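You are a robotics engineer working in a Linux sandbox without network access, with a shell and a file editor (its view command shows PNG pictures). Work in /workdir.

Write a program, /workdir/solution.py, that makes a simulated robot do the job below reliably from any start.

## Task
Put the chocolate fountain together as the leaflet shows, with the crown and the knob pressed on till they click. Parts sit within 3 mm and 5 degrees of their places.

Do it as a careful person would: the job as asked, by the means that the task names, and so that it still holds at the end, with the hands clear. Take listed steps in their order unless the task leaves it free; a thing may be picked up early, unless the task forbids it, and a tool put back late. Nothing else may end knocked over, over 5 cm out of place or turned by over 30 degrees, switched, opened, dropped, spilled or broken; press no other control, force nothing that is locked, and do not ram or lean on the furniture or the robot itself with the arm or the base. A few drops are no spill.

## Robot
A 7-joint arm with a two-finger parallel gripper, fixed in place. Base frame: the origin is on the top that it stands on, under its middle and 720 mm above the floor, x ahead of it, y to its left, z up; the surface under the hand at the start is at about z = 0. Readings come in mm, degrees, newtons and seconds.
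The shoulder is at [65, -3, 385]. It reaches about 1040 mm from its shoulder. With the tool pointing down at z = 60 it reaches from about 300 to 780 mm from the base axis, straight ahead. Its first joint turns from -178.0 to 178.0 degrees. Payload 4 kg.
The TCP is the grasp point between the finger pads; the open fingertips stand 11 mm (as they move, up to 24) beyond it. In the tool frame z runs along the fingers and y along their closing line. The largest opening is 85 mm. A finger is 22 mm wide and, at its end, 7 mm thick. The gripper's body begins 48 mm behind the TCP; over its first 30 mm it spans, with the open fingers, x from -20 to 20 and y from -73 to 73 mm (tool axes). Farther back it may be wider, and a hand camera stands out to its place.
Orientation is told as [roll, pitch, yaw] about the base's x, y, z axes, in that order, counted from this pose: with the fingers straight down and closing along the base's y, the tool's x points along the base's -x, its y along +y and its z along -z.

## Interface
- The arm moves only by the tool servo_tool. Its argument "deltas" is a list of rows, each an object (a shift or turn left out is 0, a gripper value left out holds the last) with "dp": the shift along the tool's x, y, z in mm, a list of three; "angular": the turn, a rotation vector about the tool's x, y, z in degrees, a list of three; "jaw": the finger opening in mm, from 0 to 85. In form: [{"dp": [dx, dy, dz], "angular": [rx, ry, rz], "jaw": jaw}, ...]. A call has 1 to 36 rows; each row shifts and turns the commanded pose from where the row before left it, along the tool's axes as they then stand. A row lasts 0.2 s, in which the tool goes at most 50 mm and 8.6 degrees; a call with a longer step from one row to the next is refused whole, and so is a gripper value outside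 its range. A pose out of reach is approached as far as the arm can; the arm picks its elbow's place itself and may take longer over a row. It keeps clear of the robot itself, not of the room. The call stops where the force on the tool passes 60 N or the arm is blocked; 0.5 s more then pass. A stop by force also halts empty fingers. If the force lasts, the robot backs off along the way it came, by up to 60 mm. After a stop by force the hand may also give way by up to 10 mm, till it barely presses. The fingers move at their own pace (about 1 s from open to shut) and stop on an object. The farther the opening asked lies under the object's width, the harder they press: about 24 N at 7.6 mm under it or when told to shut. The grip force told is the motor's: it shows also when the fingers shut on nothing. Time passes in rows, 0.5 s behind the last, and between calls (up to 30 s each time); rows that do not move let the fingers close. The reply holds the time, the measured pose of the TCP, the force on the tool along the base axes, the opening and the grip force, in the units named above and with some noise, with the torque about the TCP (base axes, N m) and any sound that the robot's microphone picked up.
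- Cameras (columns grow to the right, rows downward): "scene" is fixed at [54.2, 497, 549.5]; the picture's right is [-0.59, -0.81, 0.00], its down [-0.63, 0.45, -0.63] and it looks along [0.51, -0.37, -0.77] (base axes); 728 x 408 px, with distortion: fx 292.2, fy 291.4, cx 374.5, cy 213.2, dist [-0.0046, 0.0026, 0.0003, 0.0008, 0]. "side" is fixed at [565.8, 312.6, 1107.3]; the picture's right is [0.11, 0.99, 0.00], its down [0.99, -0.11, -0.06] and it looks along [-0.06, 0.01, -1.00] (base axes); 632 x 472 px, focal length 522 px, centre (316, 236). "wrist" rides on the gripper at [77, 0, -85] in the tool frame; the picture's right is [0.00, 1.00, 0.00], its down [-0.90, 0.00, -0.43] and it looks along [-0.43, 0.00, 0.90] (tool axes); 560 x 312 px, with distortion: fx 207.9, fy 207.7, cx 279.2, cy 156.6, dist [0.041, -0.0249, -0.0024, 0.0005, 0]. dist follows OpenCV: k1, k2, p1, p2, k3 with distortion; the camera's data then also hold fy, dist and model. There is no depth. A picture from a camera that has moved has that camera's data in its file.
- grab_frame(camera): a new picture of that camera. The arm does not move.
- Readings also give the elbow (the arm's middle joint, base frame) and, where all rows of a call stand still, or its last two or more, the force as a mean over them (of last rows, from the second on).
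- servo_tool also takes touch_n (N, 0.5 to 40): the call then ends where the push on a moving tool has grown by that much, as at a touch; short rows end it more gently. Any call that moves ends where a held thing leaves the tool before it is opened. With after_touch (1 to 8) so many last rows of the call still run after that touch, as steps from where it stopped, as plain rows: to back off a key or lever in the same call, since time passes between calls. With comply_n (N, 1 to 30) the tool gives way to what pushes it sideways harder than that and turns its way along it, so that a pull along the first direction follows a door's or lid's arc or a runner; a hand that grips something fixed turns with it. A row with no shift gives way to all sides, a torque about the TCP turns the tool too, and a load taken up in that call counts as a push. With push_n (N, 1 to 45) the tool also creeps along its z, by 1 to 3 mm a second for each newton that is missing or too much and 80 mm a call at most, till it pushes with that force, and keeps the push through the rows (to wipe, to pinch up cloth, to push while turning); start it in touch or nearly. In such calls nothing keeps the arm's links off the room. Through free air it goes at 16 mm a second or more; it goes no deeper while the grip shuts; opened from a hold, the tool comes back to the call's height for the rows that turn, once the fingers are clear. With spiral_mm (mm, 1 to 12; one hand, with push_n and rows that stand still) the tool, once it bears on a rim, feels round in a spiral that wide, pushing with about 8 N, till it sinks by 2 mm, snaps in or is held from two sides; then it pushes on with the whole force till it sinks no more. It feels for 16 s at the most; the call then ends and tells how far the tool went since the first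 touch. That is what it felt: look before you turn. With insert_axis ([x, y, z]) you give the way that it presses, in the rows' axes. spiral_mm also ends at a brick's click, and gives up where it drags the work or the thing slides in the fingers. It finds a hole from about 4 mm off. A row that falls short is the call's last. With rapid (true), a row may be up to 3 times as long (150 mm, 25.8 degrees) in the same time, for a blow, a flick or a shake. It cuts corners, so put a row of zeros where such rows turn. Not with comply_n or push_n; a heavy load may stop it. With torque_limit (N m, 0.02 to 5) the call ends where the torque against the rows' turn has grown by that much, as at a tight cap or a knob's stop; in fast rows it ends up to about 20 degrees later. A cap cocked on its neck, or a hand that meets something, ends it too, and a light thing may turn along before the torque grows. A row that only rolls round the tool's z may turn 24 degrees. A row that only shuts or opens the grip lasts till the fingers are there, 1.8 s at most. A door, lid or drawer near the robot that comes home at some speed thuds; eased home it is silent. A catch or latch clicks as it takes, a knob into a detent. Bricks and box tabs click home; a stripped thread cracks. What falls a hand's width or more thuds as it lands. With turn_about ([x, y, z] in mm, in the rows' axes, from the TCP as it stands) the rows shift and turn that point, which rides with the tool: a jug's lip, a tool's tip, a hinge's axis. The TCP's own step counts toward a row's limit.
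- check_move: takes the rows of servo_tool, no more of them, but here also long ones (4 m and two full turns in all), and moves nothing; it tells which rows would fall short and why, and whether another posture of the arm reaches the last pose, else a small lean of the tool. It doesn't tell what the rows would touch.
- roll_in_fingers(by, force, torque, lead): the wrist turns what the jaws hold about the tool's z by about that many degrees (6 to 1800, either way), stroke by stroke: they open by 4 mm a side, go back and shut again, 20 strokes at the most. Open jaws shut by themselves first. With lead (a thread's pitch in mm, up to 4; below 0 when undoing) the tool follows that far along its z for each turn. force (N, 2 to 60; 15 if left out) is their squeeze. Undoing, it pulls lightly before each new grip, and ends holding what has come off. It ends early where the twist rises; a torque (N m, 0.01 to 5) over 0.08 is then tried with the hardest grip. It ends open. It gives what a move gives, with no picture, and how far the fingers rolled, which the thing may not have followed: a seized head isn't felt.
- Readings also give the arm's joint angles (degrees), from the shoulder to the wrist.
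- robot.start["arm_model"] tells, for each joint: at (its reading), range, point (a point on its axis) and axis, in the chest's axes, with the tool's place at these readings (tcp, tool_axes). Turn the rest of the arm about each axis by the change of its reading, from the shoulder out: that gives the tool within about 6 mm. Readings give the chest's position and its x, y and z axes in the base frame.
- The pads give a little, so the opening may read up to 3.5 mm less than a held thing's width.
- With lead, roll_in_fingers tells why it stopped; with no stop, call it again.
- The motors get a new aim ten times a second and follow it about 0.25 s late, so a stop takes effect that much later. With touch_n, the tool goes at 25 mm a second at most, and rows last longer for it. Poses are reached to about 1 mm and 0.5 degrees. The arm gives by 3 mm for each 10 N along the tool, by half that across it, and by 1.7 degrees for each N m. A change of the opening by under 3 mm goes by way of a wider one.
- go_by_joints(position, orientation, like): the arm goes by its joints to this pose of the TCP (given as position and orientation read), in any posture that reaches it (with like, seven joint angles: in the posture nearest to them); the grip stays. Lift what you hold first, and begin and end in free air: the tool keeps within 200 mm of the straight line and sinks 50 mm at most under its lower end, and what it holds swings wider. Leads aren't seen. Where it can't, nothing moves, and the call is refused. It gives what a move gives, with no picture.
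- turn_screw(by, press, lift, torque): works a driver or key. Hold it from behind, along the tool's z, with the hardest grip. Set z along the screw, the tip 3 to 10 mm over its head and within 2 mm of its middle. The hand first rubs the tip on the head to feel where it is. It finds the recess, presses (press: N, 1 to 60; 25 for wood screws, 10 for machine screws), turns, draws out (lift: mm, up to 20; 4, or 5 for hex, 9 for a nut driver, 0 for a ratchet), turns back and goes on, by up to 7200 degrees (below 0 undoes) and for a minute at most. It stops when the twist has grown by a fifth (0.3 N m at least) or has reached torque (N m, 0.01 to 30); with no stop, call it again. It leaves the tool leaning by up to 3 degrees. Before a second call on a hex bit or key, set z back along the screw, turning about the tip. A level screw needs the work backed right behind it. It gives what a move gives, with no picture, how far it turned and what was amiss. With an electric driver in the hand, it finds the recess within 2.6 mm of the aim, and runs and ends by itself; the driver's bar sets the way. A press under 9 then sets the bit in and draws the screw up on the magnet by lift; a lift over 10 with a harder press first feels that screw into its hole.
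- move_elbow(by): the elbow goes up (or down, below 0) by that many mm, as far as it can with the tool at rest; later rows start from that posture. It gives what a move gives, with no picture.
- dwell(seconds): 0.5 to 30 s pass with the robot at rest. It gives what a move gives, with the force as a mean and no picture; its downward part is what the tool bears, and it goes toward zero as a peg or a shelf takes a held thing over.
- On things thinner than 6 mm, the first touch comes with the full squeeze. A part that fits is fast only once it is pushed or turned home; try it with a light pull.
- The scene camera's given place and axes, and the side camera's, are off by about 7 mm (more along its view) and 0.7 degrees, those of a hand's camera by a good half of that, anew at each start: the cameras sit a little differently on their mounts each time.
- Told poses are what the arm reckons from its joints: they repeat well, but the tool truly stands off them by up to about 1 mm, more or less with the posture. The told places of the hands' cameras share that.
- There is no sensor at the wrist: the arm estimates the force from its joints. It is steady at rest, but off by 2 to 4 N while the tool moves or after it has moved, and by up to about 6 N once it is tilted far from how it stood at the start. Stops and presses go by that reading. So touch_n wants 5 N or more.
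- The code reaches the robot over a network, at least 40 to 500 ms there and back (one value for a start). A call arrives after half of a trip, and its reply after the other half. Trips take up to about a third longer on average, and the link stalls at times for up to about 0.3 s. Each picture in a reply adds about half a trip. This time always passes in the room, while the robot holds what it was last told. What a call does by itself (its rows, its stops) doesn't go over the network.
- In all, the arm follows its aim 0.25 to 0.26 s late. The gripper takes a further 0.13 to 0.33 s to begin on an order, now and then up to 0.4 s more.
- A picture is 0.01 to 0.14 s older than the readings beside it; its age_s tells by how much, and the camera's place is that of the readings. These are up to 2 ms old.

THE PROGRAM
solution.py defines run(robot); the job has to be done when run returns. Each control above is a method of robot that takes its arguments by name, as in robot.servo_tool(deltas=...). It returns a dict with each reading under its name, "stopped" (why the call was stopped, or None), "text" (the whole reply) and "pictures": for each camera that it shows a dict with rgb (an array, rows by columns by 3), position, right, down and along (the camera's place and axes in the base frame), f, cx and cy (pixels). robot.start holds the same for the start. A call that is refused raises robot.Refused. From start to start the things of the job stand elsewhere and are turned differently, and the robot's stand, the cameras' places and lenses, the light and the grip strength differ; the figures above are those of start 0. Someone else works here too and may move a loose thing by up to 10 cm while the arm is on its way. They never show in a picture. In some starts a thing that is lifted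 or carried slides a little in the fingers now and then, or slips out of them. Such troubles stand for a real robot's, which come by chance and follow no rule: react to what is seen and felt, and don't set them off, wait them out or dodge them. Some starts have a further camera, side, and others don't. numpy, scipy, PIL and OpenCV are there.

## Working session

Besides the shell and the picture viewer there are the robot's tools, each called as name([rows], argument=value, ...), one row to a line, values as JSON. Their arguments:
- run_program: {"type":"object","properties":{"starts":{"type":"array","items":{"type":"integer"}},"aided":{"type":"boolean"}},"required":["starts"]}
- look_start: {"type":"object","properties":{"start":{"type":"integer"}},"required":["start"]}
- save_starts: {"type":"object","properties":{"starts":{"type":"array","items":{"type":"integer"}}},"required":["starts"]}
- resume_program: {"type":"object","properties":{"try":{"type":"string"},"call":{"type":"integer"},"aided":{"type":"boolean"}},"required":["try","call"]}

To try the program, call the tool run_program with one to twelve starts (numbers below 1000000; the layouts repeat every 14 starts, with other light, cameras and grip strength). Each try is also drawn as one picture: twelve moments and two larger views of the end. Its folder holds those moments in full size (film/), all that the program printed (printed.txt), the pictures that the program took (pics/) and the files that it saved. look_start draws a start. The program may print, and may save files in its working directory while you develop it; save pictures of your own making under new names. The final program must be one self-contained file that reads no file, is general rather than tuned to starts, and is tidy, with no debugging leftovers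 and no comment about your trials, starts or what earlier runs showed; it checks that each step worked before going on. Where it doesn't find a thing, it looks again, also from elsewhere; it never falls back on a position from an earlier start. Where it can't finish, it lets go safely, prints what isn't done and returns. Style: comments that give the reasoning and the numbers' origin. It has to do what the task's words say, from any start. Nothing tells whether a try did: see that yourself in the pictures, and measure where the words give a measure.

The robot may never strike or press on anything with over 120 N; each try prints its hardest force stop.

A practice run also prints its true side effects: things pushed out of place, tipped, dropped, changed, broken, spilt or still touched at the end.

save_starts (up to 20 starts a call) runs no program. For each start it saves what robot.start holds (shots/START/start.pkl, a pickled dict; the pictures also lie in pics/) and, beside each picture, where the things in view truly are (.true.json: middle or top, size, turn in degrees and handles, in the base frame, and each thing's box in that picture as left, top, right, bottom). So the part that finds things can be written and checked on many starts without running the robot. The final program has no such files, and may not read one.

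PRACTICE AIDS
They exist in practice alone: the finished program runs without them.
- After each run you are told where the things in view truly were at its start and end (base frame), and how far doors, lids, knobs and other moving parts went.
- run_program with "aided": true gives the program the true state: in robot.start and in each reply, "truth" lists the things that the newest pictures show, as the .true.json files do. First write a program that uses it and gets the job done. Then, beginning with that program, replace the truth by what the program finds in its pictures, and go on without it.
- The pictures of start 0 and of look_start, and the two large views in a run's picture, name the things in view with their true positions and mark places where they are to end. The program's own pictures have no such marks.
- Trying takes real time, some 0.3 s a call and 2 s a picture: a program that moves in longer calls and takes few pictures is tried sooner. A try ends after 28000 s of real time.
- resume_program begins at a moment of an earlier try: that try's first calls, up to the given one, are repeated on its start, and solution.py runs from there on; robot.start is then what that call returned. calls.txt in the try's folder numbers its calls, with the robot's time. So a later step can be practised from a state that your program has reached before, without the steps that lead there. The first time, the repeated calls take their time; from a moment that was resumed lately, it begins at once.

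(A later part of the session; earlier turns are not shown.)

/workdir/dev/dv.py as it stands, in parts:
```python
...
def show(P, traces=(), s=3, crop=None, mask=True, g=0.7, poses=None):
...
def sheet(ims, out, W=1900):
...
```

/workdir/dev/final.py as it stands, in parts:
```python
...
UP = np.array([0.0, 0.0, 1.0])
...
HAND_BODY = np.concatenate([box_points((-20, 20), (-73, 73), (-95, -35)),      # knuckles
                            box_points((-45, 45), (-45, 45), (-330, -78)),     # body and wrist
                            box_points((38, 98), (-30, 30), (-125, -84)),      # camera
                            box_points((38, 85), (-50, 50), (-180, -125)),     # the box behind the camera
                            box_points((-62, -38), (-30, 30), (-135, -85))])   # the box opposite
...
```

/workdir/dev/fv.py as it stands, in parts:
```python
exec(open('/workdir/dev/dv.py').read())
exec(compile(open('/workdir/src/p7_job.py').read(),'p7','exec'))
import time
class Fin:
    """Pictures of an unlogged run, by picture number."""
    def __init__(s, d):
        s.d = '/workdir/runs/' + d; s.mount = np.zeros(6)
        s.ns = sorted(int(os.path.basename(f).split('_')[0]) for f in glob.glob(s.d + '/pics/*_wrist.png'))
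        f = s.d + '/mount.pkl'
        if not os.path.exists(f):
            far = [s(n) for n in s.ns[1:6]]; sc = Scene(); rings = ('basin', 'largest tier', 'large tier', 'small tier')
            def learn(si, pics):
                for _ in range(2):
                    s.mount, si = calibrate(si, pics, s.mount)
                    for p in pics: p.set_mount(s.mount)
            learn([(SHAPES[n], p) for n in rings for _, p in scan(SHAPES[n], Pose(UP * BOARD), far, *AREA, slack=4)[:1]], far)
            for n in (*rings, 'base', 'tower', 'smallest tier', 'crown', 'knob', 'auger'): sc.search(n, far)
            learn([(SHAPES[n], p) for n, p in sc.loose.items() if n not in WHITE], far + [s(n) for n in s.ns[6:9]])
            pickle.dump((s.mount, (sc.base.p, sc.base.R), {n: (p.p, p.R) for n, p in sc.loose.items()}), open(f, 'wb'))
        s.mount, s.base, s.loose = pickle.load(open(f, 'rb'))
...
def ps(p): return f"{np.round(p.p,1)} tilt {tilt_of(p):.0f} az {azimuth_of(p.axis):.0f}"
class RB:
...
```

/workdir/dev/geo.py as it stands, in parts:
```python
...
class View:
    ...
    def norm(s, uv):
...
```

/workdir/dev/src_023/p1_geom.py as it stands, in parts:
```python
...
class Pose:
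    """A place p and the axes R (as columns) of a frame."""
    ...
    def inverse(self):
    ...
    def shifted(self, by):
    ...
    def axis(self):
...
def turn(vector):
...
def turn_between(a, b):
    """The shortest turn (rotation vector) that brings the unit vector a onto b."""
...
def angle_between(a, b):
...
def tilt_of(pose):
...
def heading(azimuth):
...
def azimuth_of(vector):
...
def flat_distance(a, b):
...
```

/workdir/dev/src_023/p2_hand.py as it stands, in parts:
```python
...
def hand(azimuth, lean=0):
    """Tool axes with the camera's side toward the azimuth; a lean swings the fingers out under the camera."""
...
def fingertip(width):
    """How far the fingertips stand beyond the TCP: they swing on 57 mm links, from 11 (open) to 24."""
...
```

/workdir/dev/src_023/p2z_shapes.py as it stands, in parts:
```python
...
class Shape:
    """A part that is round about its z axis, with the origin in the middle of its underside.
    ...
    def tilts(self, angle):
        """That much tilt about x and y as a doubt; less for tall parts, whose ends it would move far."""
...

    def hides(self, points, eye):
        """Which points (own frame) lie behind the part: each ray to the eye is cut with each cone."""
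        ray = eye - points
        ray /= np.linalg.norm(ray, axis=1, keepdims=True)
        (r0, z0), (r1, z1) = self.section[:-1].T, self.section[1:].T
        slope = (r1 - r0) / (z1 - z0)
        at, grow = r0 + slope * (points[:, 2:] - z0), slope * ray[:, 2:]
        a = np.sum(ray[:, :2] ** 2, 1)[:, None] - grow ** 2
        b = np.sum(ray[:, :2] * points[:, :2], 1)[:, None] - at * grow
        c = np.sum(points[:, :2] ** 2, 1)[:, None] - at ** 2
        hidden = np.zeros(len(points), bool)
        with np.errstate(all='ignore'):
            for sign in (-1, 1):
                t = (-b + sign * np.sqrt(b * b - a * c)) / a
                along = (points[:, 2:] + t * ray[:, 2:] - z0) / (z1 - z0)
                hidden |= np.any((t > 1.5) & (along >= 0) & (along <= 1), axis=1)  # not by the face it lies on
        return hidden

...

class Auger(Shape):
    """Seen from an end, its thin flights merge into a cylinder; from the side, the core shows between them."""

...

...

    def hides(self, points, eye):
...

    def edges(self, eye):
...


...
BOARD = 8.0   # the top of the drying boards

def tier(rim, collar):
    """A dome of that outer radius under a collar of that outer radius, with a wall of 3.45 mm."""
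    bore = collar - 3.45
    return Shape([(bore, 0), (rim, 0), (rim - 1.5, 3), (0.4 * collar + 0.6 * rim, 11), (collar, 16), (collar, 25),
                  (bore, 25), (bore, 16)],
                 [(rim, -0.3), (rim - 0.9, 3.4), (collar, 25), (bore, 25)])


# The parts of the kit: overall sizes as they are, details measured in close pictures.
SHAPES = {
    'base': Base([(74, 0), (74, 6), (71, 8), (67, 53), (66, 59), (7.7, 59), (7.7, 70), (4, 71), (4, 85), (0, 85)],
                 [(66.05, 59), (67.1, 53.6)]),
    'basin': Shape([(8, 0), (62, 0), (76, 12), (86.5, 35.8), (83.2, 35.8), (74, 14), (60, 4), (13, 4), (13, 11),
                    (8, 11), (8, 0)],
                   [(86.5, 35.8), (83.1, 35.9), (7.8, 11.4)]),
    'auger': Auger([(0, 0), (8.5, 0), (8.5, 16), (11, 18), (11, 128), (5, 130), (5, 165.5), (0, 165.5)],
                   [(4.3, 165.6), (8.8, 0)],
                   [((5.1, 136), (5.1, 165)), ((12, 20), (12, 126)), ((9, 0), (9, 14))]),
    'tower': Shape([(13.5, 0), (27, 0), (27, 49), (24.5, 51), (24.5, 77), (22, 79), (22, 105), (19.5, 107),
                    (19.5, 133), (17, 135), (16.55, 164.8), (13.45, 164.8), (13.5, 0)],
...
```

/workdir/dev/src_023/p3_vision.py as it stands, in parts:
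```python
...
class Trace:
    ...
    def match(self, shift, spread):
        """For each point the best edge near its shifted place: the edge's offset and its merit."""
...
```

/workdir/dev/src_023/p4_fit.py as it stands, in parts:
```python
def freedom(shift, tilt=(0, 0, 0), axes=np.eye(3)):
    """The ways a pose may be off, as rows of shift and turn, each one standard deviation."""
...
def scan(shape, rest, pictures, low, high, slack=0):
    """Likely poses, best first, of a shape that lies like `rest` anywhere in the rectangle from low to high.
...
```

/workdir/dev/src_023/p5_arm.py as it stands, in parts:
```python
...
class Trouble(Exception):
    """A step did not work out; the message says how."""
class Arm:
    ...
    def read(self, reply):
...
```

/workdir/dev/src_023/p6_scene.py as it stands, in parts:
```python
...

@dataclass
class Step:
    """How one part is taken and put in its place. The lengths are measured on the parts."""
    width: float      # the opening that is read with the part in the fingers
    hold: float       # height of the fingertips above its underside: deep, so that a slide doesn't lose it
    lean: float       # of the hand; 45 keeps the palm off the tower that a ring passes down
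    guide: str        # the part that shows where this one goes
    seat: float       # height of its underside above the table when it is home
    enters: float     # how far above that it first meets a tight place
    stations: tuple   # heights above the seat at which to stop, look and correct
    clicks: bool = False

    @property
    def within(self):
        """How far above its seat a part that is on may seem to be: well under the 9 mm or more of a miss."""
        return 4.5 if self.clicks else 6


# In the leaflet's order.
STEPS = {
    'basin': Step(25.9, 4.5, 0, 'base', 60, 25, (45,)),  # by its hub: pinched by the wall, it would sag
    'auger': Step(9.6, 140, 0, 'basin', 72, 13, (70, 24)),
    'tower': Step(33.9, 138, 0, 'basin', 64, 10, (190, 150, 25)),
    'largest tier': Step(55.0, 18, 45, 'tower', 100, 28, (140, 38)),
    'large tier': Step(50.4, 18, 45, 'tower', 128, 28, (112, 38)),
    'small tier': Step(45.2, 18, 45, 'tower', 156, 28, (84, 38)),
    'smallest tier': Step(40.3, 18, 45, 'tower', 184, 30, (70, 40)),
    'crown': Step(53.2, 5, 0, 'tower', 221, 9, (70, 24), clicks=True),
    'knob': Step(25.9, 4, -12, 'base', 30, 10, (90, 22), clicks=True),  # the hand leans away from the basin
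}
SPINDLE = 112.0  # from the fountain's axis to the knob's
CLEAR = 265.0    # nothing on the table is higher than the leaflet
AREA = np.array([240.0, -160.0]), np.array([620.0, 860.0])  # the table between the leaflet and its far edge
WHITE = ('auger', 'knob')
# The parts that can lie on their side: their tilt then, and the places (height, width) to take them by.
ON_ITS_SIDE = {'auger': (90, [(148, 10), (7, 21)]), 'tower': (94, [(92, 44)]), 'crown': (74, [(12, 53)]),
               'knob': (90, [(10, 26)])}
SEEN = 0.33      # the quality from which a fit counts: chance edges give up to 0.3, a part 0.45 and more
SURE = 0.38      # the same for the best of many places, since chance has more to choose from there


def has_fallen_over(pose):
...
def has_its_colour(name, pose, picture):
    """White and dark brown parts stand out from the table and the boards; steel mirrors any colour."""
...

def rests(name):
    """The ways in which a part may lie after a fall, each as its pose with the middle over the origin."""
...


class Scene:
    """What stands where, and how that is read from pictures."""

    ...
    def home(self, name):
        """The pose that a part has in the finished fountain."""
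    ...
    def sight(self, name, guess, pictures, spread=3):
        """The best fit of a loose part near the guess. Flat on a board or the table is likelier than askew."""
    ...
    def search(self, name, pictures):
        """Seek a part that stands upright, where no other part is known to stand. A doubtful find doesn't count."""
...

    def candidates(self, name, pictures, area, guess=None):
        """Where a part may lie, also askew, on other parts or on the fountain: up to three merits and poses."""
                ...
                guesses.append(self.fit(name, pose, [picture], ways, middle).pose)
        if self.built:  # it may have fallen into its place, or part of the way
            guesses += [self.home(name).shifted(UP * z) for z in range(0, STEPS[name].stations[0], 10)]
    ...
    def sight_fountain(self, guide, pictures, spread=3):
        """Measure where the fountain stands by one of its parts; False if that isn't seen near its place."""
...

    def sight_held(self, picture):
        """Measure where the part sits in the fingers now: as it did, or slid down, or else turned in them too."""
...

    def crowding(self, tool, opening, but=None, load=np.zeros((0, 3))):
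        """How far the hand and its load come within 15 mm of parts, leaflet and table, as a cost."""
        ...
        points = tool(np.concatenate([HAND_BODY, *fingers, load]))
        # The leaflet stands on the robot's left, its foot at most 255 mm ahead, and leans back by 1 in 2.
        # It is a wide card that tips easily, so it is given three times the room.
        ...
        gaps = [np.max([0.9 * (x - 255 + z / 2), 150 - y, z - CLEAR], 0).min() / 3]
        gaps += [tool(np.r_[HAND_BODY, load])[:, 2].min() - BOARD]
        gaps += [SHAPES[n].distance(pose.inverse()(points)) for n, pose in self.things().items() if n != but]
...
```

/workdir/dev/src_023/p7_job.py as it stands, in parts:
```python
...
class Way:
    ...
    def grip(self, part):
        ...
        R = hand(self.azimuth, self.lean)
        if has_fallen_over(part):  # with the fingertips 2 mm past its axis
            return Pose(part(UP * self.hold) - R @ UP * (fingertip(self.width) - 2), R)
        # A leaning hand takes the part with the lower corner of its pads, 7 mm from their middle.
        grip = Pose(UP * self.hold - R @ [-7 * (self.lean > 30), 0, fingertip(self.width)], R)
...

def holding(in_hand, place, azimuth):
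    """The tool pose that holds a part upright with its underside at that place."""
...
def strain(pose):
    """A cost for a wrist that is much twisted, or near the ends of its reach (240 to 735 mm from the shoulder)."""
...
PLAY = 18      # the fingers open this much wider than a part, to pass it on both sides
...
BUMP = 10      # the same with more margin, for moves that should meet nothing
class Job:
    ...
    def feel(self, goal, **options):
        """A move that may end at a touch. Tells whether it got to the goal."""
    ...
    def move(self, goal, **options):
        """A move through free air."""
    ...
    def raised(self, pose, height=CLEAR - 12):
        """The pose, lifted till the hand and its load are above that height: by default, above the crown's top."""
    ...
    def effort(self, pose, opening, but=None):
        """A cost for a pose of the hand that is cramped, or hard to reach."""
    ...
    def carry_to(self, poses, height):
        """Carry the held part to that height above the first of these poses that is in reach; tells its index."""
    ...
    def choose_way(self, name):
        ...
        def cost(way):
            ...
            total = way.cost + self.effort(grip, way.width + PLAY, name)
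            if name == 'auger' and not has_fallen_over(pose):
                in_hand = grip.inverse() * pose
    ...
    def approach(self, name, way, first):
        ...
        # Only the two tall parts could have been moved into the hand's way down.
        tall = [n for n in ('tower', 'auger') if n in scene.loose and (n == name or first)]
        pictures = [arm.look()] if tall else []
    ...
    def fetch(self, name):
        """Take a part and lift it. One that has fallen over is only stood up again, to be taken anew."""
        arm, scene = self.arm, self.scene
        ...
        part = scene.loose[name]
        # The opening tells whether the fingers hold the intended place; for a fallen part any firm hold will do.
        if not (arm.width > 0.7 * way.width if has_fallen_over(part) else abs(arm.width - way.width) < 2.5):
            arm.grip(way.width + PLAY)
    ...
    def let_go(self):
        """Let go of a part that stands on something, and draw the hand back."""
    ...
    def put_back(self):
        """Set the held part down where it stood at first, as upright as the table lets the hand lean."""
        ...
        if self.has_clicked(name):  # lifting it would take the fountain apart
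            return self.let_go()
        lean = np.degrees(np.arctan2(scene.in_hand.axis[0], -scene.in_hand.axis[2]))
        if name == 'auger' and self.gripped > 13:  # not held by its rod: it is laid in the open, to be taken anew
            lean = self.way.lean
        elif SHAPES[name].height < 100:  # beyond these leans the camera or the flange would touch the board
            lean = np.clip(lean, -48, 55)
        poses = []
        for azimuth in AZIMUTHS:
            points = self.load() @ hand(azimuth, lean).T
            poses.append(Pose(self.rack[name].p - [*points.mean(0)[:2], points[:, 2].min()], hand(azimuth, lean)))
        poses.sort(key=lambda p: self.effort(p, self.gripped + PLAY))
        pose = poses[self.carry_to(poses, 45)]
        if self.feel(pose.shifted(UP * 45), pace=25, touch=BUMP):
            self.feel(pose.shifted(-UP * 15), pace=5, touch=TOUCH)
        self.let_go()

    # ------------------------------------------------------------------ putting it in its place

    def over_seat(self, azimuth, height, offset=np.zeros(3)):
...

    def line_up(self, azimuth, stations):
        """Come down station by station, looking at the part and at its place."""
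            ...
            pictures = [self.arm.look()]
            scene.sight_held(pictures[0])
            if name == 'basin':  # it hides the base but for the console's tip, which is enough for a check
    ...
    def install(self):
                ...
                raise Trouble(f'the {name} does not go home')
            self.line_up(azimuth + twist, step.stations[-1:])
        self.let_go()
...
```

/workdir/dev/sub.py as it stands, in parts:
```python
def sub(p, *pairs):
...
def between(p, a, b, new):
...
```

View /workdir/v/a.png

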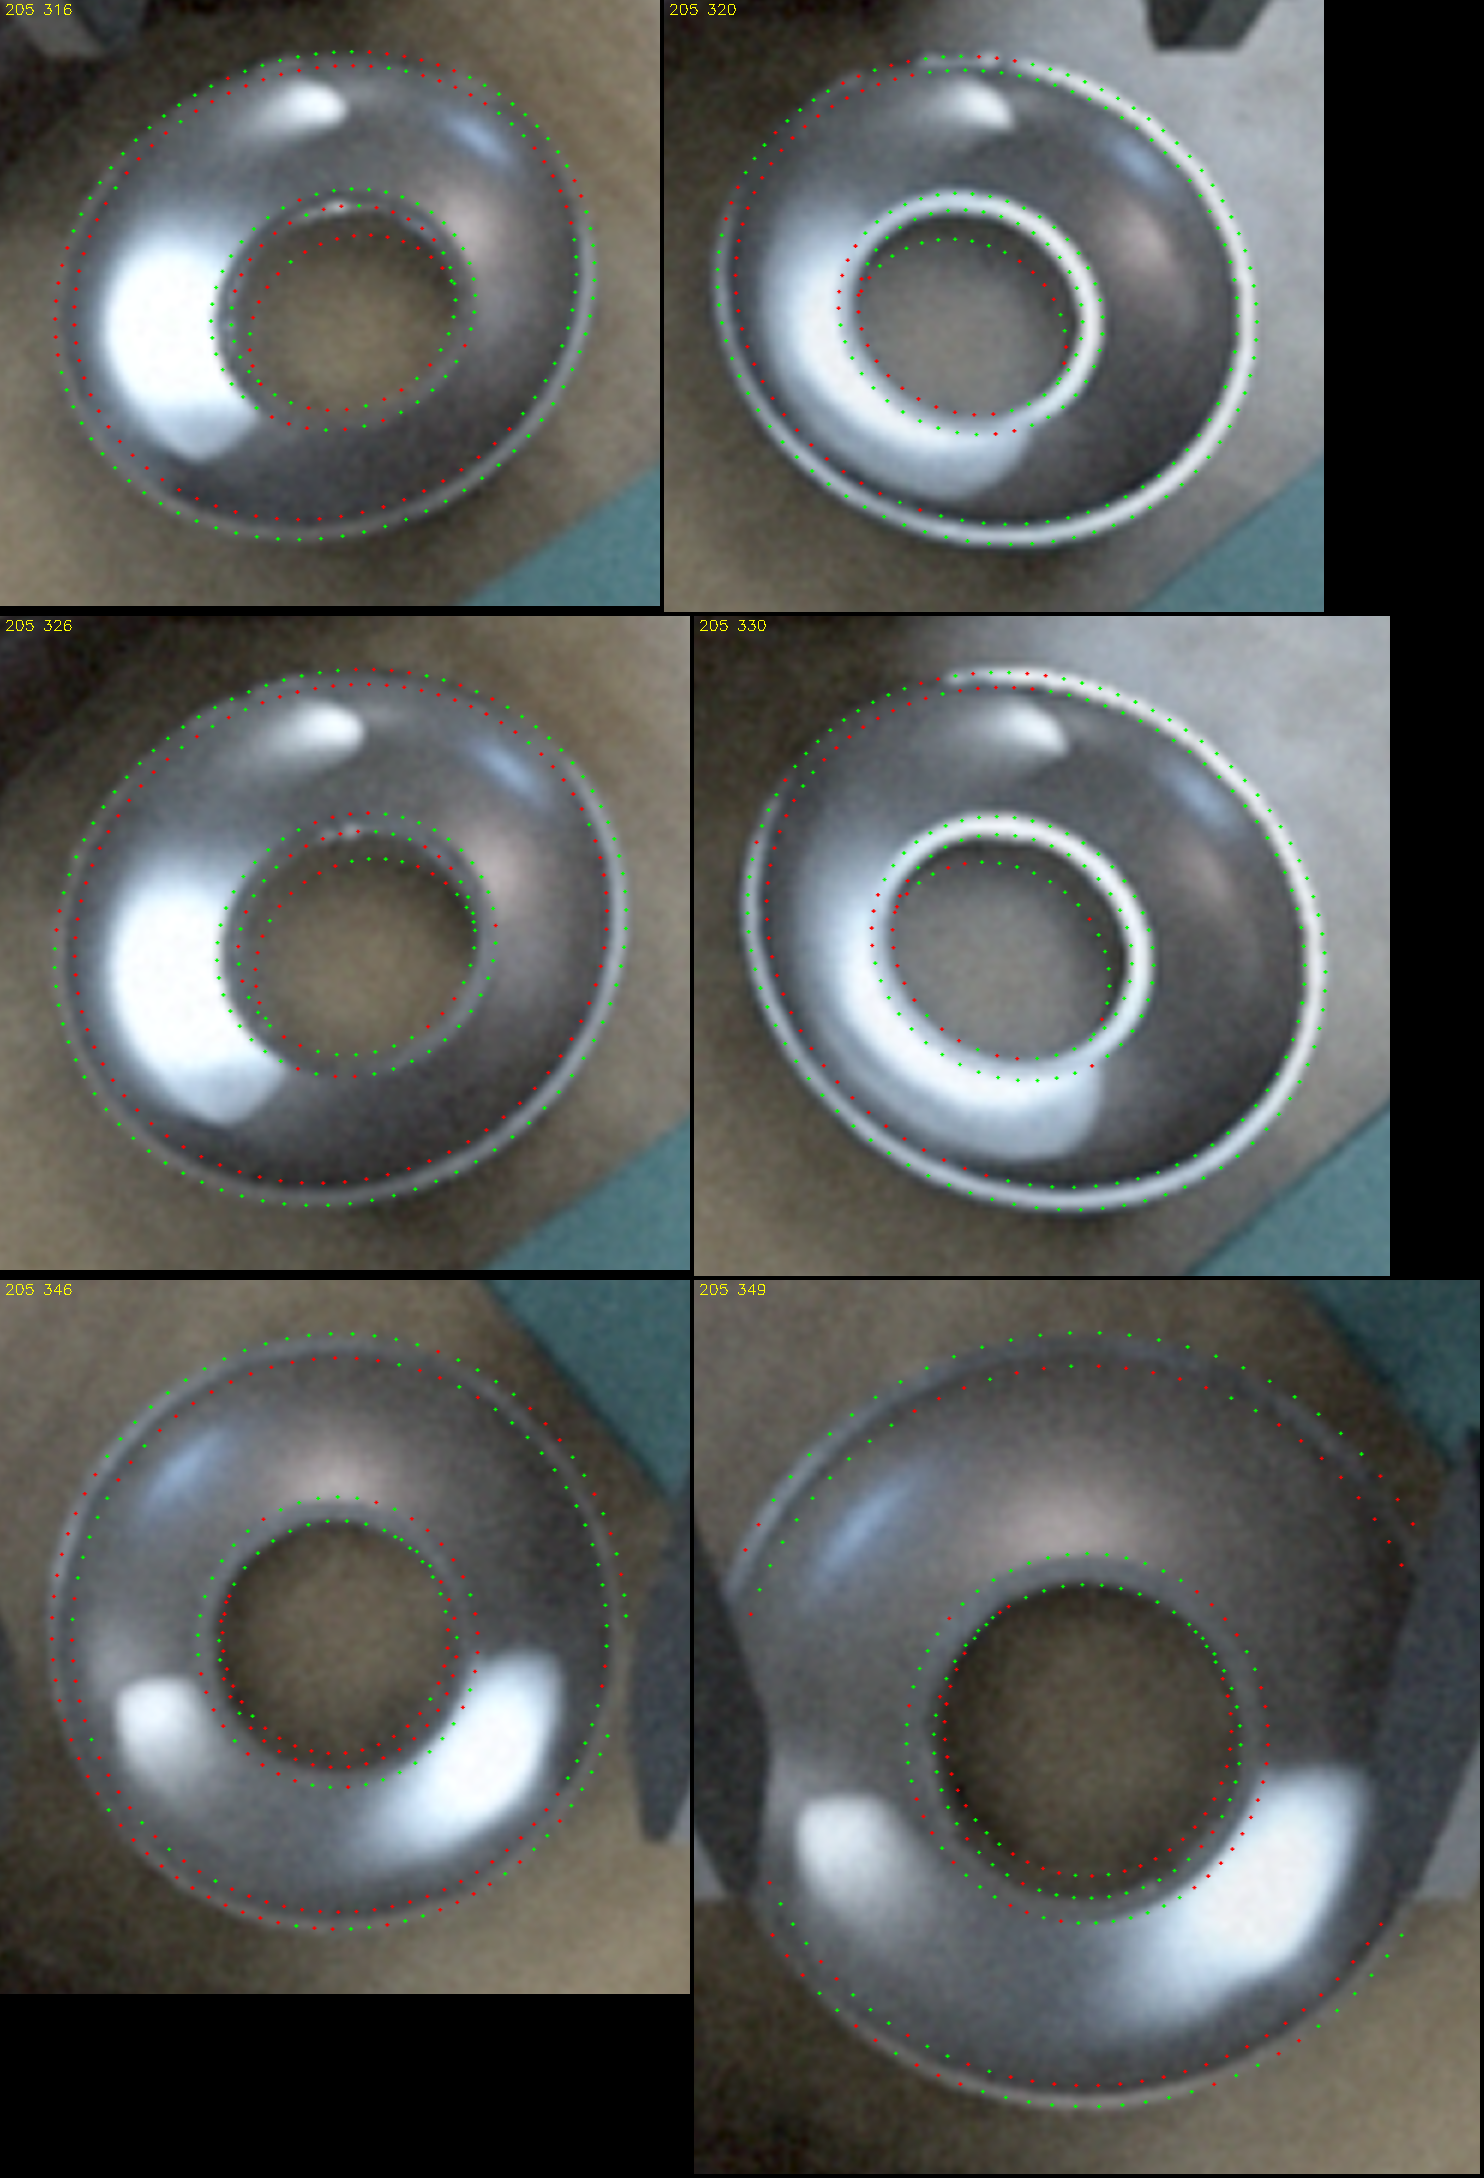

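```bash
cd /workdir && cat > dev/e1.py <<'E'
exec(open('/workdir/dev/sub.py').read())
S='/workdir/src/p2z_shapes.py'
between(S,'class Auger(Shape):','    def hides(self, points, eye):\n        return self.as_seen','''class Changing(Shape):
    """A shape that shows as another one to an eye between two angles from its axis."""

    def __init__(self, *outline, angles, other):
        super().__init__(*outline)
        self.angles, self.other = angles, other

    def as_seen_from(self, eye):
        low, high = self.angles
        return self.other if low < angle_between(eye - self.middle, UP) <= high else super()

''')
between(S,'def tier(rim, collar):','# The parts of the kit','''def tier(rim, collar):
    """A dome of that outer radius under a collar of that outer radius. From below it is a bowl."""
    bore = collar - 3.45
    outside = [(rim, 0), (rim - 1.5, 3), (0.4 * collar + 0.6 * rim, 11), (collar, 16), (collar, 25), (bore, 25)]
    bowl = Shape([*outside, (bore, 13.5)], [(rim, 0), (rim - 2.1, 0), (collar - 0.3, 13.5), (bore + 0.3, 13.5)])
    return Changing([(bore, 0), *outside, (bore, 16)], [(rim, -0.3), (rim - 0.9, 3.4), (collar, 25), (bore, 25)],
                    angles=(100, 180), other=bowl)


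# Seen from an end, the auger's thin flights merge into a cylinder; from the side, this core shows between them.
# Only the bare rod and the socket tell where it lies lengthwise, so their sides are counted three times.
AUGER_CORE = Shape([(0, 0), (9, 0), (9, 17), (5, 17), (5, 165.5), (0, 165.5)], [(4.3, 165.6), (8.8, 0)],
                   [((5.1, 22), (5.1, 134))] + 3 * [((5.1, 134), (5.1, 165)), ((9.1, 0), (9.1, 16))])

''')
between(S,"    'auger': Auger(","    'tower': Shape","""    'auger': Changing([(0, 0), (8.5, 0), (8.5, 16), (11, 18), (11, 128), (5, 130), (5, 165.5), (0, 165.5)],
                      [(4.3, 165.6), (8.8, 0)],
                      [((5.1, 136), (5.1, 165)), ((12, 20), (12, 126)), ((9, 0), (9, 14))],
                      angles=(50, 130), other=AUGER_CORE),
""")

S='/workdir/src/p6_scene.py'
sub(S,
("    stations: tuple   # heights above the seat at which to stop, look and correct\n",
 "    stations: tuple   # heights above the seat to look and correct at; the first is clear even after a long slide\n"),
("(190, 150, 25)","(215, 188, 150, 25)"),
("AREA = np.array([240.0, -160.0]), np.array([620.0, 860.0])  # the table between the leaflet and its far edge\n",
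 "AREA = np.array([200.0, -240.0]), np.array([600.0, 860.0])  # the table between the leaflet and its far edge\n"),
("WHITE = ('auger', 'knob')\n","WHITE = ('auger', 'knob')\nTALL = ('tower', 'auger')\nTIERS = [name for name in STEPS if 'tier' in name]\n"),
)
between(S,'def rests(name):','class Scene:','''def resting(name, ways):
    """For each way of lying (tilt, its direction, height of the lowest point) the pose over the origin."""
    shape = SHAPES[name]
    poses = [(Pose(np.zeros(3), turn(tilt * heading(a))), z) for tilt, a, z in ways]
    return [pose.shifted([*-pose(shape.middle)[:2], z - pose(shape.skin)[:, 2].min()]) for pose, z in poses]


def rests(name):
    """The ways in which a part may lie after a fall, in groups whose outlines are about equally easy to match."""
    on_end = [(0, 0, z) for z in (3, 30, 65)]  # on the table or a board, on another part, in the basin
    on_end += [(tilt, a, 10) for tilt in (17, 34) for a in range(0, 360, 45)]  # leaning on something
    on_end += [(180, 0, 3)] * (name not in ('basin', 'auger'))
    if name not in ON_ITS_SIDE:
        return [on_end]
    return [on_end, [(ON_ITS_SIDE[name][0], a, 3) for a in range(0, 360, 4 if name in TALL else 20)]]


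''')
between(S,'    def candidates(self','        if self.built:  # it may have fallen into','''    def leads(self, name, ways, pictures, area):
        """Up to 14 poses at which single pictures show the part lying in one of these ways."""
        shape = SHAPES[name]
        keep = 8 if name in (*WHITE, 'crown') else 3  # small outlines match much else, but their colour sorts that out
        found = [(score, pose, picture) for picture in pictures for rest in resting(name, ways)
                 for score, pose in scan(shape, rest, [picture], *area, slack=1)[:keep]]
        poses, tried = [], []
        for _, pose, picture in sorted(found, key=lambda lead: -lead[0]):
            middle = pose(shape.middle)
            rivals = sum(flat_distance(middle, other) < 20 for other in tried)
            if len(tried) < 14 and rivals < 5 and has_its_colour(name, pose, picture):
                tried.append(middle)
                # One picture leaves the distance open: the part may be farther along the line of sight.
                ray = (middle - picture.camera.p) / np.linalg.norm(middle - picture.camera.p)
                doubt = np.r_[freedom((1.5, 1.5, 12), axes=turn(turn_between(UP, ray))),
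                              freedom((0, 0, 0), shape.tilts(7), pose.R)]
                poses.append(self.fit(name, pose, [picture], doubt, middle).pose)
        return poses

    def candidates(self, name, pictures, area, guess=None):
        """Where a part may lie, also askew, on other parts or on the fountain: up to three merits and poses."""
        guesses = [guess] if guess else []
        for ways in rests(name):
            guesses += self.leads(name, ways, pictures, area)
        if self.built and name in TALL:  # with one end on the basin's floor and the other over its rim
            basin = np.clip([self.base.p[:2] - 80, self.base.p[:2] + 80], *area)
            if np.all(basin[0] < basin[1]):
                ways = [(tilt, a, 66) for tilt in (72, 108) for a in range(0, 360, 4)]
                guesses += self.leads(name, ways, pictures, basin)
''')
between(S,'    def sight_held(self','    def crowding','''    def sight_held(self, picture, bumped=False):
        """Measure where the part sits in the fingers now: as it did, or slid down, or else turned in them too."""
        tool, name = picture.tool, self.held
        guess = tool * self.in_hand
        pivot = guess(UP * (STEPS[name].hold + 4))
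        steady = freedom((1, 0.3, 1), (0.25, 1, 0), tool.R)  # the pads fix it along their closing line only
        # What more freedom gains by chance counts against it: much for white parts, which have few edges, and
        # little after a bump, which makes a turn likely.
        doubt = 0.15 if name in WHITE else 0.02 if bumped else 0.08
        slides = (7, 14, 21) if name in (*TALL, 'crown') else (7,)  # as far as there is something left to hold
        options = [(0, steady, doubt), (0, 4 * steady, 0)]
        options += [(slide, np.r_[steady, freedom((0, 0, 4))], doubt - 0.05) for slide in slides]
        fits = [(self.fit(name, guess.shifted(-UP * slide), [picture], ways, pivot), bonus)
                for slide, ways, bonus in options]
        fit = max(fits, key=lambda pair: pair[0].quality + pair[1])[0]
        if fit.quality > SEEN:
            self.in_hand = tool.inverse() * fit.pose

''')
between(S,"        # The leaflet stands on the robot's left","        gaps += [tool(np.r_[HAND_BODY, load])",'''        # The leaflet stands on the robot's left and leans back by 1 in 2. Its foot is at most 255 mm ahead, and
        # less if the part to be taken lies there. It is a wide card that tips easily, so it gets threefold room.
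        lean = np.array([1, 0, 0.5])
        foot = min(255, (self.loose[but](SHAPES[but].skin) @ lean).min()) if but in self.loose else 255
        gap = np.max([0.9 * (points @ lean - foot), 150 - points[:, 1], points[:, 2] - CLEAR], 0).min()
        gaps = [min(gap, gap / 3)]
''')

S='/workdir/src/p7_job.py'
between(S,'@dataclass\nclass Way:','def holding(','''@dataclass
class Way:
    """A way to take a part: the hand's azimuth and lean, and the height and width of the place that it grips."""
    azimuth: float
    lean: float
    hold: float
    width: float
    cost: float = 0
    past: tuple = ()  # for a part that is only picked up: the fingertips' place from its axis, in the tool's axes

    def grip(self, part):
        """The tool pose that takes a part at that pose."""
        R = hand(self.azimuth, self.lean)
        if self.past:
            return Pose(part(UP * self.hold) + R @ (self.past - UP * fingertip(self.width)), R)
        # A leaning hand takes the part with the lower corner of its pads, 7 mm from their middle.
        grip = Pose(UP * self.hold - R @ [-7 * (self.lean > 30), 0, fingertip(self.width)], R)
        return Pose(part.p, turn(turn_between(UP, part.axis))) * grip


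def ways_to_take(name, pose):
    """The grips that a part is fitted with, and those that only pick it up after a fall or from a cramped place."""
    step, shape = STEPS[name], SHAPES[name]
    ways = [] if has_fallen_over(pose) else [Way(azimuth, step.lean, step.hold, step.width) for azimuth in AZIMUTHS]
    if name in TIERS and not ways:
        # It lies on its collar and is too wide for the fingers, so one goes into its hole, the other outside its rim.
        # The 22 mm wide finger stops short of the hole's side, and its corner 2 mm above the table.
        inner = np.sqrt(shape.section[0, 0] ** 2 - 11 ** 2)
        return [Way(azimuth, -35, 11, shape.radius - inner, past=(0, side * (shape.radius + inner) / 2, 7))
                for azimuth in AZIMUTHS for side in (-1, 1)]
    if name not in ON_ITS_SIDE or (name in TALL and ways):
        return ways
    # Across its axis, and as nearly from its top end as the table allows: then it can be turned upright.
    tops = [azimuth_of(pose.axis)] if 20 < tilt_of(pose) < 150 else AZIMUTHS
    _, places = ON_ITS_SIDE[name]
    detour = 600 if ways else 0  # the crowding of a hand that barely fits
    return ways + [Way(top + azimuth, lean, *place, detour + cost + 150 * rank, (0, 0, 2))
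                   for top in tops for rank, place in enumerate(places)
                   for azimuth, lean, cost in ((180, 45, 0), (0, -25, 10), (180, 20, 30), (0, 0, 30))]


''')
sub(S,
("if name == 'auger' and not has_fallen_over(pose):","if name == 'auger' and not way.past:"),
("tall = [n for n in ('tower', 'auger') if","tall = [n for n in TALL if"),
('"""Take a part and lift it. One that has fallen over is only stood up again, to be taken anew."""',
 '"""Take a part and lift it. One that lies awkwardly is only stood up on its board, to be taken anew."""'),
("for a fallen part any firm hold will do.","to pick a part up, any firm hold will do."),
("arm.width > 0.7 * way.width if has_fallen_over(part) else","arm.width > 0.7 * way.width if way.past else"),
("""        if has_fallen_over(part):
            self.put_back()
            raise Trouble(f'the {name} had fallen over')""","""        if way.past:
            self.put_back()
            raise Trouble(f'the {name} had to be picked up first')"""),
("""            return self.let_go()
        lean =""","""            return self.let_go()
        if name in TIERS and self.way.past:
            return self.turn_over()
        lean ="""),
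("""        self.let_go()

    # ------------------------------------------------------------------ putting it""","""        self.let_go()

    def turn_over(self):
        \"\"\"Swing a tier that lay on its back past its edge, and let it topple onto its rim where the basin stood.

        The hand goes from a lean of -35 to one of 85, which leaves a tilt of 60; from under 70 a tier falls upright.
        \"\"\"
        arm, scene, name = self.arm, self.scene, self.scene.held
        poses = [Pose(self.rack['basin'].p, hand(azimuth, 85)) for azimuth in AZIMUTHS]
        poses = sorted((self.raised(pose, BOARD + 12) for pose in poses), key=lambda p: self.effort(p, 85))
        pose = poses[self.carry_to(poses, 45)]
        self.move(pose.shifted(UP * 45), pace=25)
        self.feel(pose, pace=5, touch=BUMP)
        scene.loose[name], scene.held = self.rack['basin'], None
        arm.grip(self.gripped + PLAY)
        self.move(arm.tool.shifted(-90 * arm.tool.axis), pace=8)  # out of its hole, and from under it

    # ------------------------------------------------------------------ putting it"""),
("def line_up(self, azimuth, stations):","def line_up(self, azimuth, stations, bumped=False):"),
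("scene.sight_held(pictures[0])","scene.sight_held(pictures[0], bumped)"),
("self.line_up(azimuth + twist, step.stations[-1:])","self.line_up(azimuth + twist, step.stations[-1:], bumped=True)"),
)
E
python3 dev/e1.py && bash dev/build.sh && cat > dev/t25.py <<'E'
exec(open('/workdir/dev/fv.py').read())
def pick(F,name,sc,far,closes,near):
    pics=[F(n) for n in far]; sh=SHAPES[name]
    t=time.time(); c=sc.candidates(name,pics,np.clip([near[:2]-140,near[:2]+140],*AREA),sc.loose[name]); print(name,far,[(round(m,2),ps(p)) for m,p in c],round(time.time()-t))
    for (a,b) in closes:
        if not c: break
        g=c[0][1]; mid=g(sh.middle)[:2]
        cc=sc.candidates(name,[F(a),F(b)],(mid-20,mid+20),g); print('    close',[(round(m,2),ps(p)) for m,p in cc])
        if cc:
            j=Job(RB()); j.scene=sc; sc.loose[name]=p=cc[0][1]
            for w in sorted(ways_to_take(name,p),key=lambda w:w.cost+j.effort(w.grip(p),w.width+PLAY,name))[:3]:
                g=w.grip(p); print('       ',w,round(sc.crowding(g,w.width+PLAY,name)),round(strain(g)),np.round(g.p))
if __name__=='__main__':
    F=Fin('023_start205'); sc=F.scene('small tier'); sc.loose['small tier']=Pose([400,440,8])
    pick(F,'small tier',sc,(307,309,311),((316,320),(326,330)),np.array([400,440.]))
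    F=Fin('023_start208'); sc=F.scene('crown'); sc.loose['crown']=Pose([250,250,8])
    pick(F,'crown',sc,(378,380,382),((386,390),),np.array([250,250.]))
    sc.loose['crown']=Pose([330,250,8])
    pick(F,'crown',sc,(339,341,343),((348,352),),np.array([330,250.]))
    F=Fin('023_start203'); sc=F.scene('small tier')
    pick(F,'small tier',sc,(325,327,329),((334,338),),sc.loose['small tier'].p)
    F=Fin('023_start211'); sc=F.scene('tower'); sc.loose['tower']=Pose([470,50,8])
    for far in ((129,131,133),(136,138,140),(159,161,163)): pick(F,'tower',sc,far,(),np.array([470,50.]))
E
python3 dev/t25.py; ls runs/023_start207/pics | grep wrist.png | sort -n | sed 's/_wrist.png//' | awk '$1>200 && $1<300' | tr '\n' ' '
```

```text
1550 dev/final.py
small tier (307, 309, 311) [(np.float64(0.49), '[416.2 460.5  25.3] tilt 177 az -169'), (np.float64(0.23), '[433.2 472.4  24.8] tilt 34 az -91')] 6
    close [(np.float64(0.56), '[415.9 460.4  24. ] tilt 179 az -150'), (np.float64(0.28), '[431.8 465.3  33.9] tilt 18 az 5'), (np.float64(0.26), '[432.1 472.1  20.7] tilt 17 az -63')]
        Way(azimuth=110, lean=-35, hold=11, width=np.float64(27.959348516971016), cost=0, past=(0, np.float64(-30.02032574151449), 7)) 0 3 [384. 459.  26.]
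        Way(azimuth=130, lean=-35, hold=11, width=np.float64(27.959348516971016), cost=0, past=(0, np.float64(30.02032574151449), 7)) 0 6 [433. 487.  26.]
        Way(azimuth=-30, lean=-35, hold=11, width=np.float64(27.959348516971016), cost=0, past=(0, np.float64(-30.02032574151449), 7)) 0 7 [439. 482.  26.]
    close [(np.float64(0.61), '[415.8 460.4  24.2] tilt 179 az -139'), (np.float64(0.27), '[431.9 469.9  20. ] tilt 21 az -71'), (np.float64(0.25), '[406.5 462.4   7.9] tilt 0 az 0')]
        Way(azimuth=110, lean=-35, hold=11, width=np.float64(27.959348516971016), cost=0, past=(0, np.float64(-30.02032574151449), 7)) 0 3 [384. 459.  27.]
        Way(azimuth=130, lean=-35, hold=11, width=np.float64(27.959348516971016), cost=0, past=(0, np.float64(30.02032574151449), 7)) 0 6 [433. 487.  27.]
        Way(azimuth=-30, lean=-35, hold=11, width=np.float64(27.959348516971016), cost=0, past=(0, np.float64(-30.02032574151449), 7)) 0 7 [439. 482.  27.]
crown (378, 380, 382) [(np.float64(0.43), '[227.7 269.9  12.2] tilt 35 az 0'), (np.float64(0.29), '[351.1 321.5  21.8] tilt 69 az 46'), (np.float64(0.28), '[234.8 269.9  36.9] tilt 177 az -54')] 8
    close [(np.float64(0.49), '[226.4 266.   13.3] tilt 45 az 18'), (np.float64(0.3), '[261.2 290.4  20.4] tilt 73 az -175'), (np.float64(0.26), '[244.2 277.4  11.1] tilt 14 az -90')]
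        Way(azimuth=np.float64(17.59737461463072), lean=0, hold=12, width=53, cost=630, past=(0, 0, 2)) 533 3 [235. 269.  40.]
        Way(azimuth=np.float64(17.59737461463072), lean=-25, hold=12, width=53, cost=610, past=(0, 0, 2)) 1255 1 [242. 271.  38.]
        Way(azimuth=np.float64(197.59737461463072), lean=20, hold=12, width=53, cost=630, past=(0, 0, 2)) 348 670 [240. 270.  39.]
crown (339, 341, 343) [(np.float64(0.65), '[285.4 194.5  18.3] tilt 72 az -176'), (np.float64(0.32), '[409.2 395.9 215.6] tilt 3 az 167'), (np.float64(0.23), '[233.9 337.1  27.4] tilt 34 az -178')] 9
    close [(np.float64(0.65), '[286.3 194.3  19.1] tilt 73 az -176')]
        Way(azimuth=np.float64(-176.3970951733467), lean=0, hold=12, width=53, cost=30, past=(0, 0, 2)) 1314 459 [275. 194.  41.]
        Way(azimuth=np.float64(3.602904826653287), lean=20, hold=12, width=53, cost=30, past=(0, 0, 2)) 2018 543 [269. 193.  40.]
        Way(azimuth=np.float64(-176.3970951733467), lean=-25, hold=12, width=53, cost=10, past=(0, 0, 2)) 7793 883 [267. 193.  39.]
small tier (325, 327, 329) [(np.float64(0.53), '[490.6 568.4   7.6] tilt 0 az 0'), (np.float64(0.25), '[481.4 574.7  27.7] tilt 35 az 100'), (np.float64(0.23), '[500.7 561.4  28.1] tilt 33 az -97')] 5
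    close [(np.float64(0.6), '[490.5 568.2   7.5] tilt 0 az 0'), (np.float64(0.28), '[490.3 568.7  45.8] tilt 179 az -62'), (np.float64(0.24), '[481.1 570.8  25.6] tilt 39 az 137')]
        Way(azimuth=40, lean=45, hold=18, width=45.2, cost=0, past=()) 0 1 [483. 562.  46.]
        Way(azimuth=30, lean=45, hold=18, width=45.2, cost=0, past=()) 0 2 [482. 563.  46.]
        Way(azimuth=20, lean=45, hold=18, width=45.2, cost=0, past=()) 0 3 [481. 565.  46.]
tower (129, 131, 133) [(np.float64(0.41), '[482.8  20.2  38.6] tilt 95 az 122')] 37
tower (136, 138, 140) [(np.float64(0.23), '[540.5  93.2  29.2] tilt 93 az -150')] 36
tower (159, 161, 163) [(np.float64(0.37), '[484.9  20.5  40.3] tilt 95 az 123')] 37
204 209 225 227 229 231 236 240 245 248 251 259 261 265 270 275 280 286 291 296 
```

```bash
cd /workdir && cat > dev/t26.py <<'E'
exec(open('/workdir/dev/fv.py').read())
F=Fin('023_start207'); sc=F.scene('tower')
for n in (225,227,229,231): print(n,np.round(F(n).camera.p))
sc.sight_fountain('basin',[F(225)]); sc.built.pop(); sc.loose['auger']=sc.home('auger'); near=sc.base.p
for far in ((225,),(225,229,231)):
    t=time.time(); c=sc.candidates('auger',[F(n) for n in far],np.clip([near[:2]-140,near[:2]+140],*AREA),sc.loose['auger']); print([(round(m,2),ps(p)) for m,p in c],time.time()-t)
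if c:
    f=sc.sight('auger',c[0][1],[F(225)]); sheet([show(F(225),f.traces,s=3)[100:900,500:1400]],'v/a.png')
for r,ns in (('207',(131,225,291,296)),('211',(127,174)),('204',(124,)),('210',(125,)),('201',(192,)),('209',(190,)),('200',())):
    F=Fin('023_start'+r); sc=F.scene('tower')
    for n in ns:
        P=F(n); sc.sight_fountain('basin',[P]); f=sc.fit('auger',sc.home('auger'),[P],freedom((1.2,1.2,1),(1,1,0)))
        print(r,n,np.round(P.camera.p-sc.base.p),round(f.quality,2),f.count,ps(f.pose))
E
python3 dev/t26.py; grep -h -A1 'LOOK' runs/02[01]_*/log.txt | grep 'fit auger' | awk '{print $4}' | sort | uniq -c | head -0; python3 - <<'E'
import glob,re
q=[]
for f in glob.glob('/workdir/runs/02[01]_*/log.txt')+glob.glob('/workdir/runs/018_*/log.txt'):
    L=open(f).read().split('\n')
    for i,l in enumerate(L):
        if 'fit auger' in l and 'LOOK' in L[i-1] and "'pace': 15" in L[i-2]: q.append(float(re.search(r' q(\S+)',l).group(1)))
print(sorted(q))
E
```

```text
225 [466. 371. 363.]
227 [ 597. -156.  375.]
229 [606. -47. 376.]
231 [615.  63. 375.]
[(np.float64(0.41), '[375.5 379.8  84.7] tilt 72 az 98'), (np.float64(0.34), '[498.1 522.   16.7] tilt 16 az -97'), (np.float64(0.3), '[303.8 523.3  14. ] tilt 34 az -45')] 21.00123953819275
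[(np.float64(0.57), '[361.2 377.4  80.5] tilt 70 az 92'), (np.float64(0.39), '[371.1 378.1  87.5] tilt 73 az 96'), (np.float64(0.3), '[286.9 494.7  14.8] tilt 33 az -1')] 35.78282976150513
207 131 [ 82.  -8. 382.] 0.57 48 [359.5 376.   71.3] tilt 0 az -166
207 225 [107.  -7. 364.] 0.09 57 [359.3 377.8  71.3] tilt 1 az 84
207 291 [ 53.  60. 356.] 0.11 52 [359.9 377.2  71.2] tilt 0 az -8
207 296 [ 51.  59. 357.] 0.09 52 [359.3 377.7  71.2] tilt 0 az 111
211 127 [ 90. -51. 371.] 0.67 55 [382.6 376.7  71.5] tilt 0 az 75
211 174 [ 88. -50. 371.] 0.64 55 [382.7 376.5  71.5] tilt 0 az -179
204 124 [101.  10. 363.] 0.62 57 [392.3 359.6  71.3] tilt 0 az -17
210 125 [105. -15. 363.] 0.58 57 [347.7 336.8  71.2] tilt 0 az -50
201 192 [ 96. -29. 355.] 0.72 60 [352.  410.3  71.4] tilt 0 az -117
209 190 [ 86.  -3. 388.] 0.52 49 [352.4 336.9  71.4] tilt 1 az -120
[0.51, 0.52, 0.52, 0.54, 0.56, 0.59, 0.6, 0.6, 0.6, 0.6, 0.61, 0.63, 0.65, 0.66, 0.67, 0.67, 0.68, 0.7]
```

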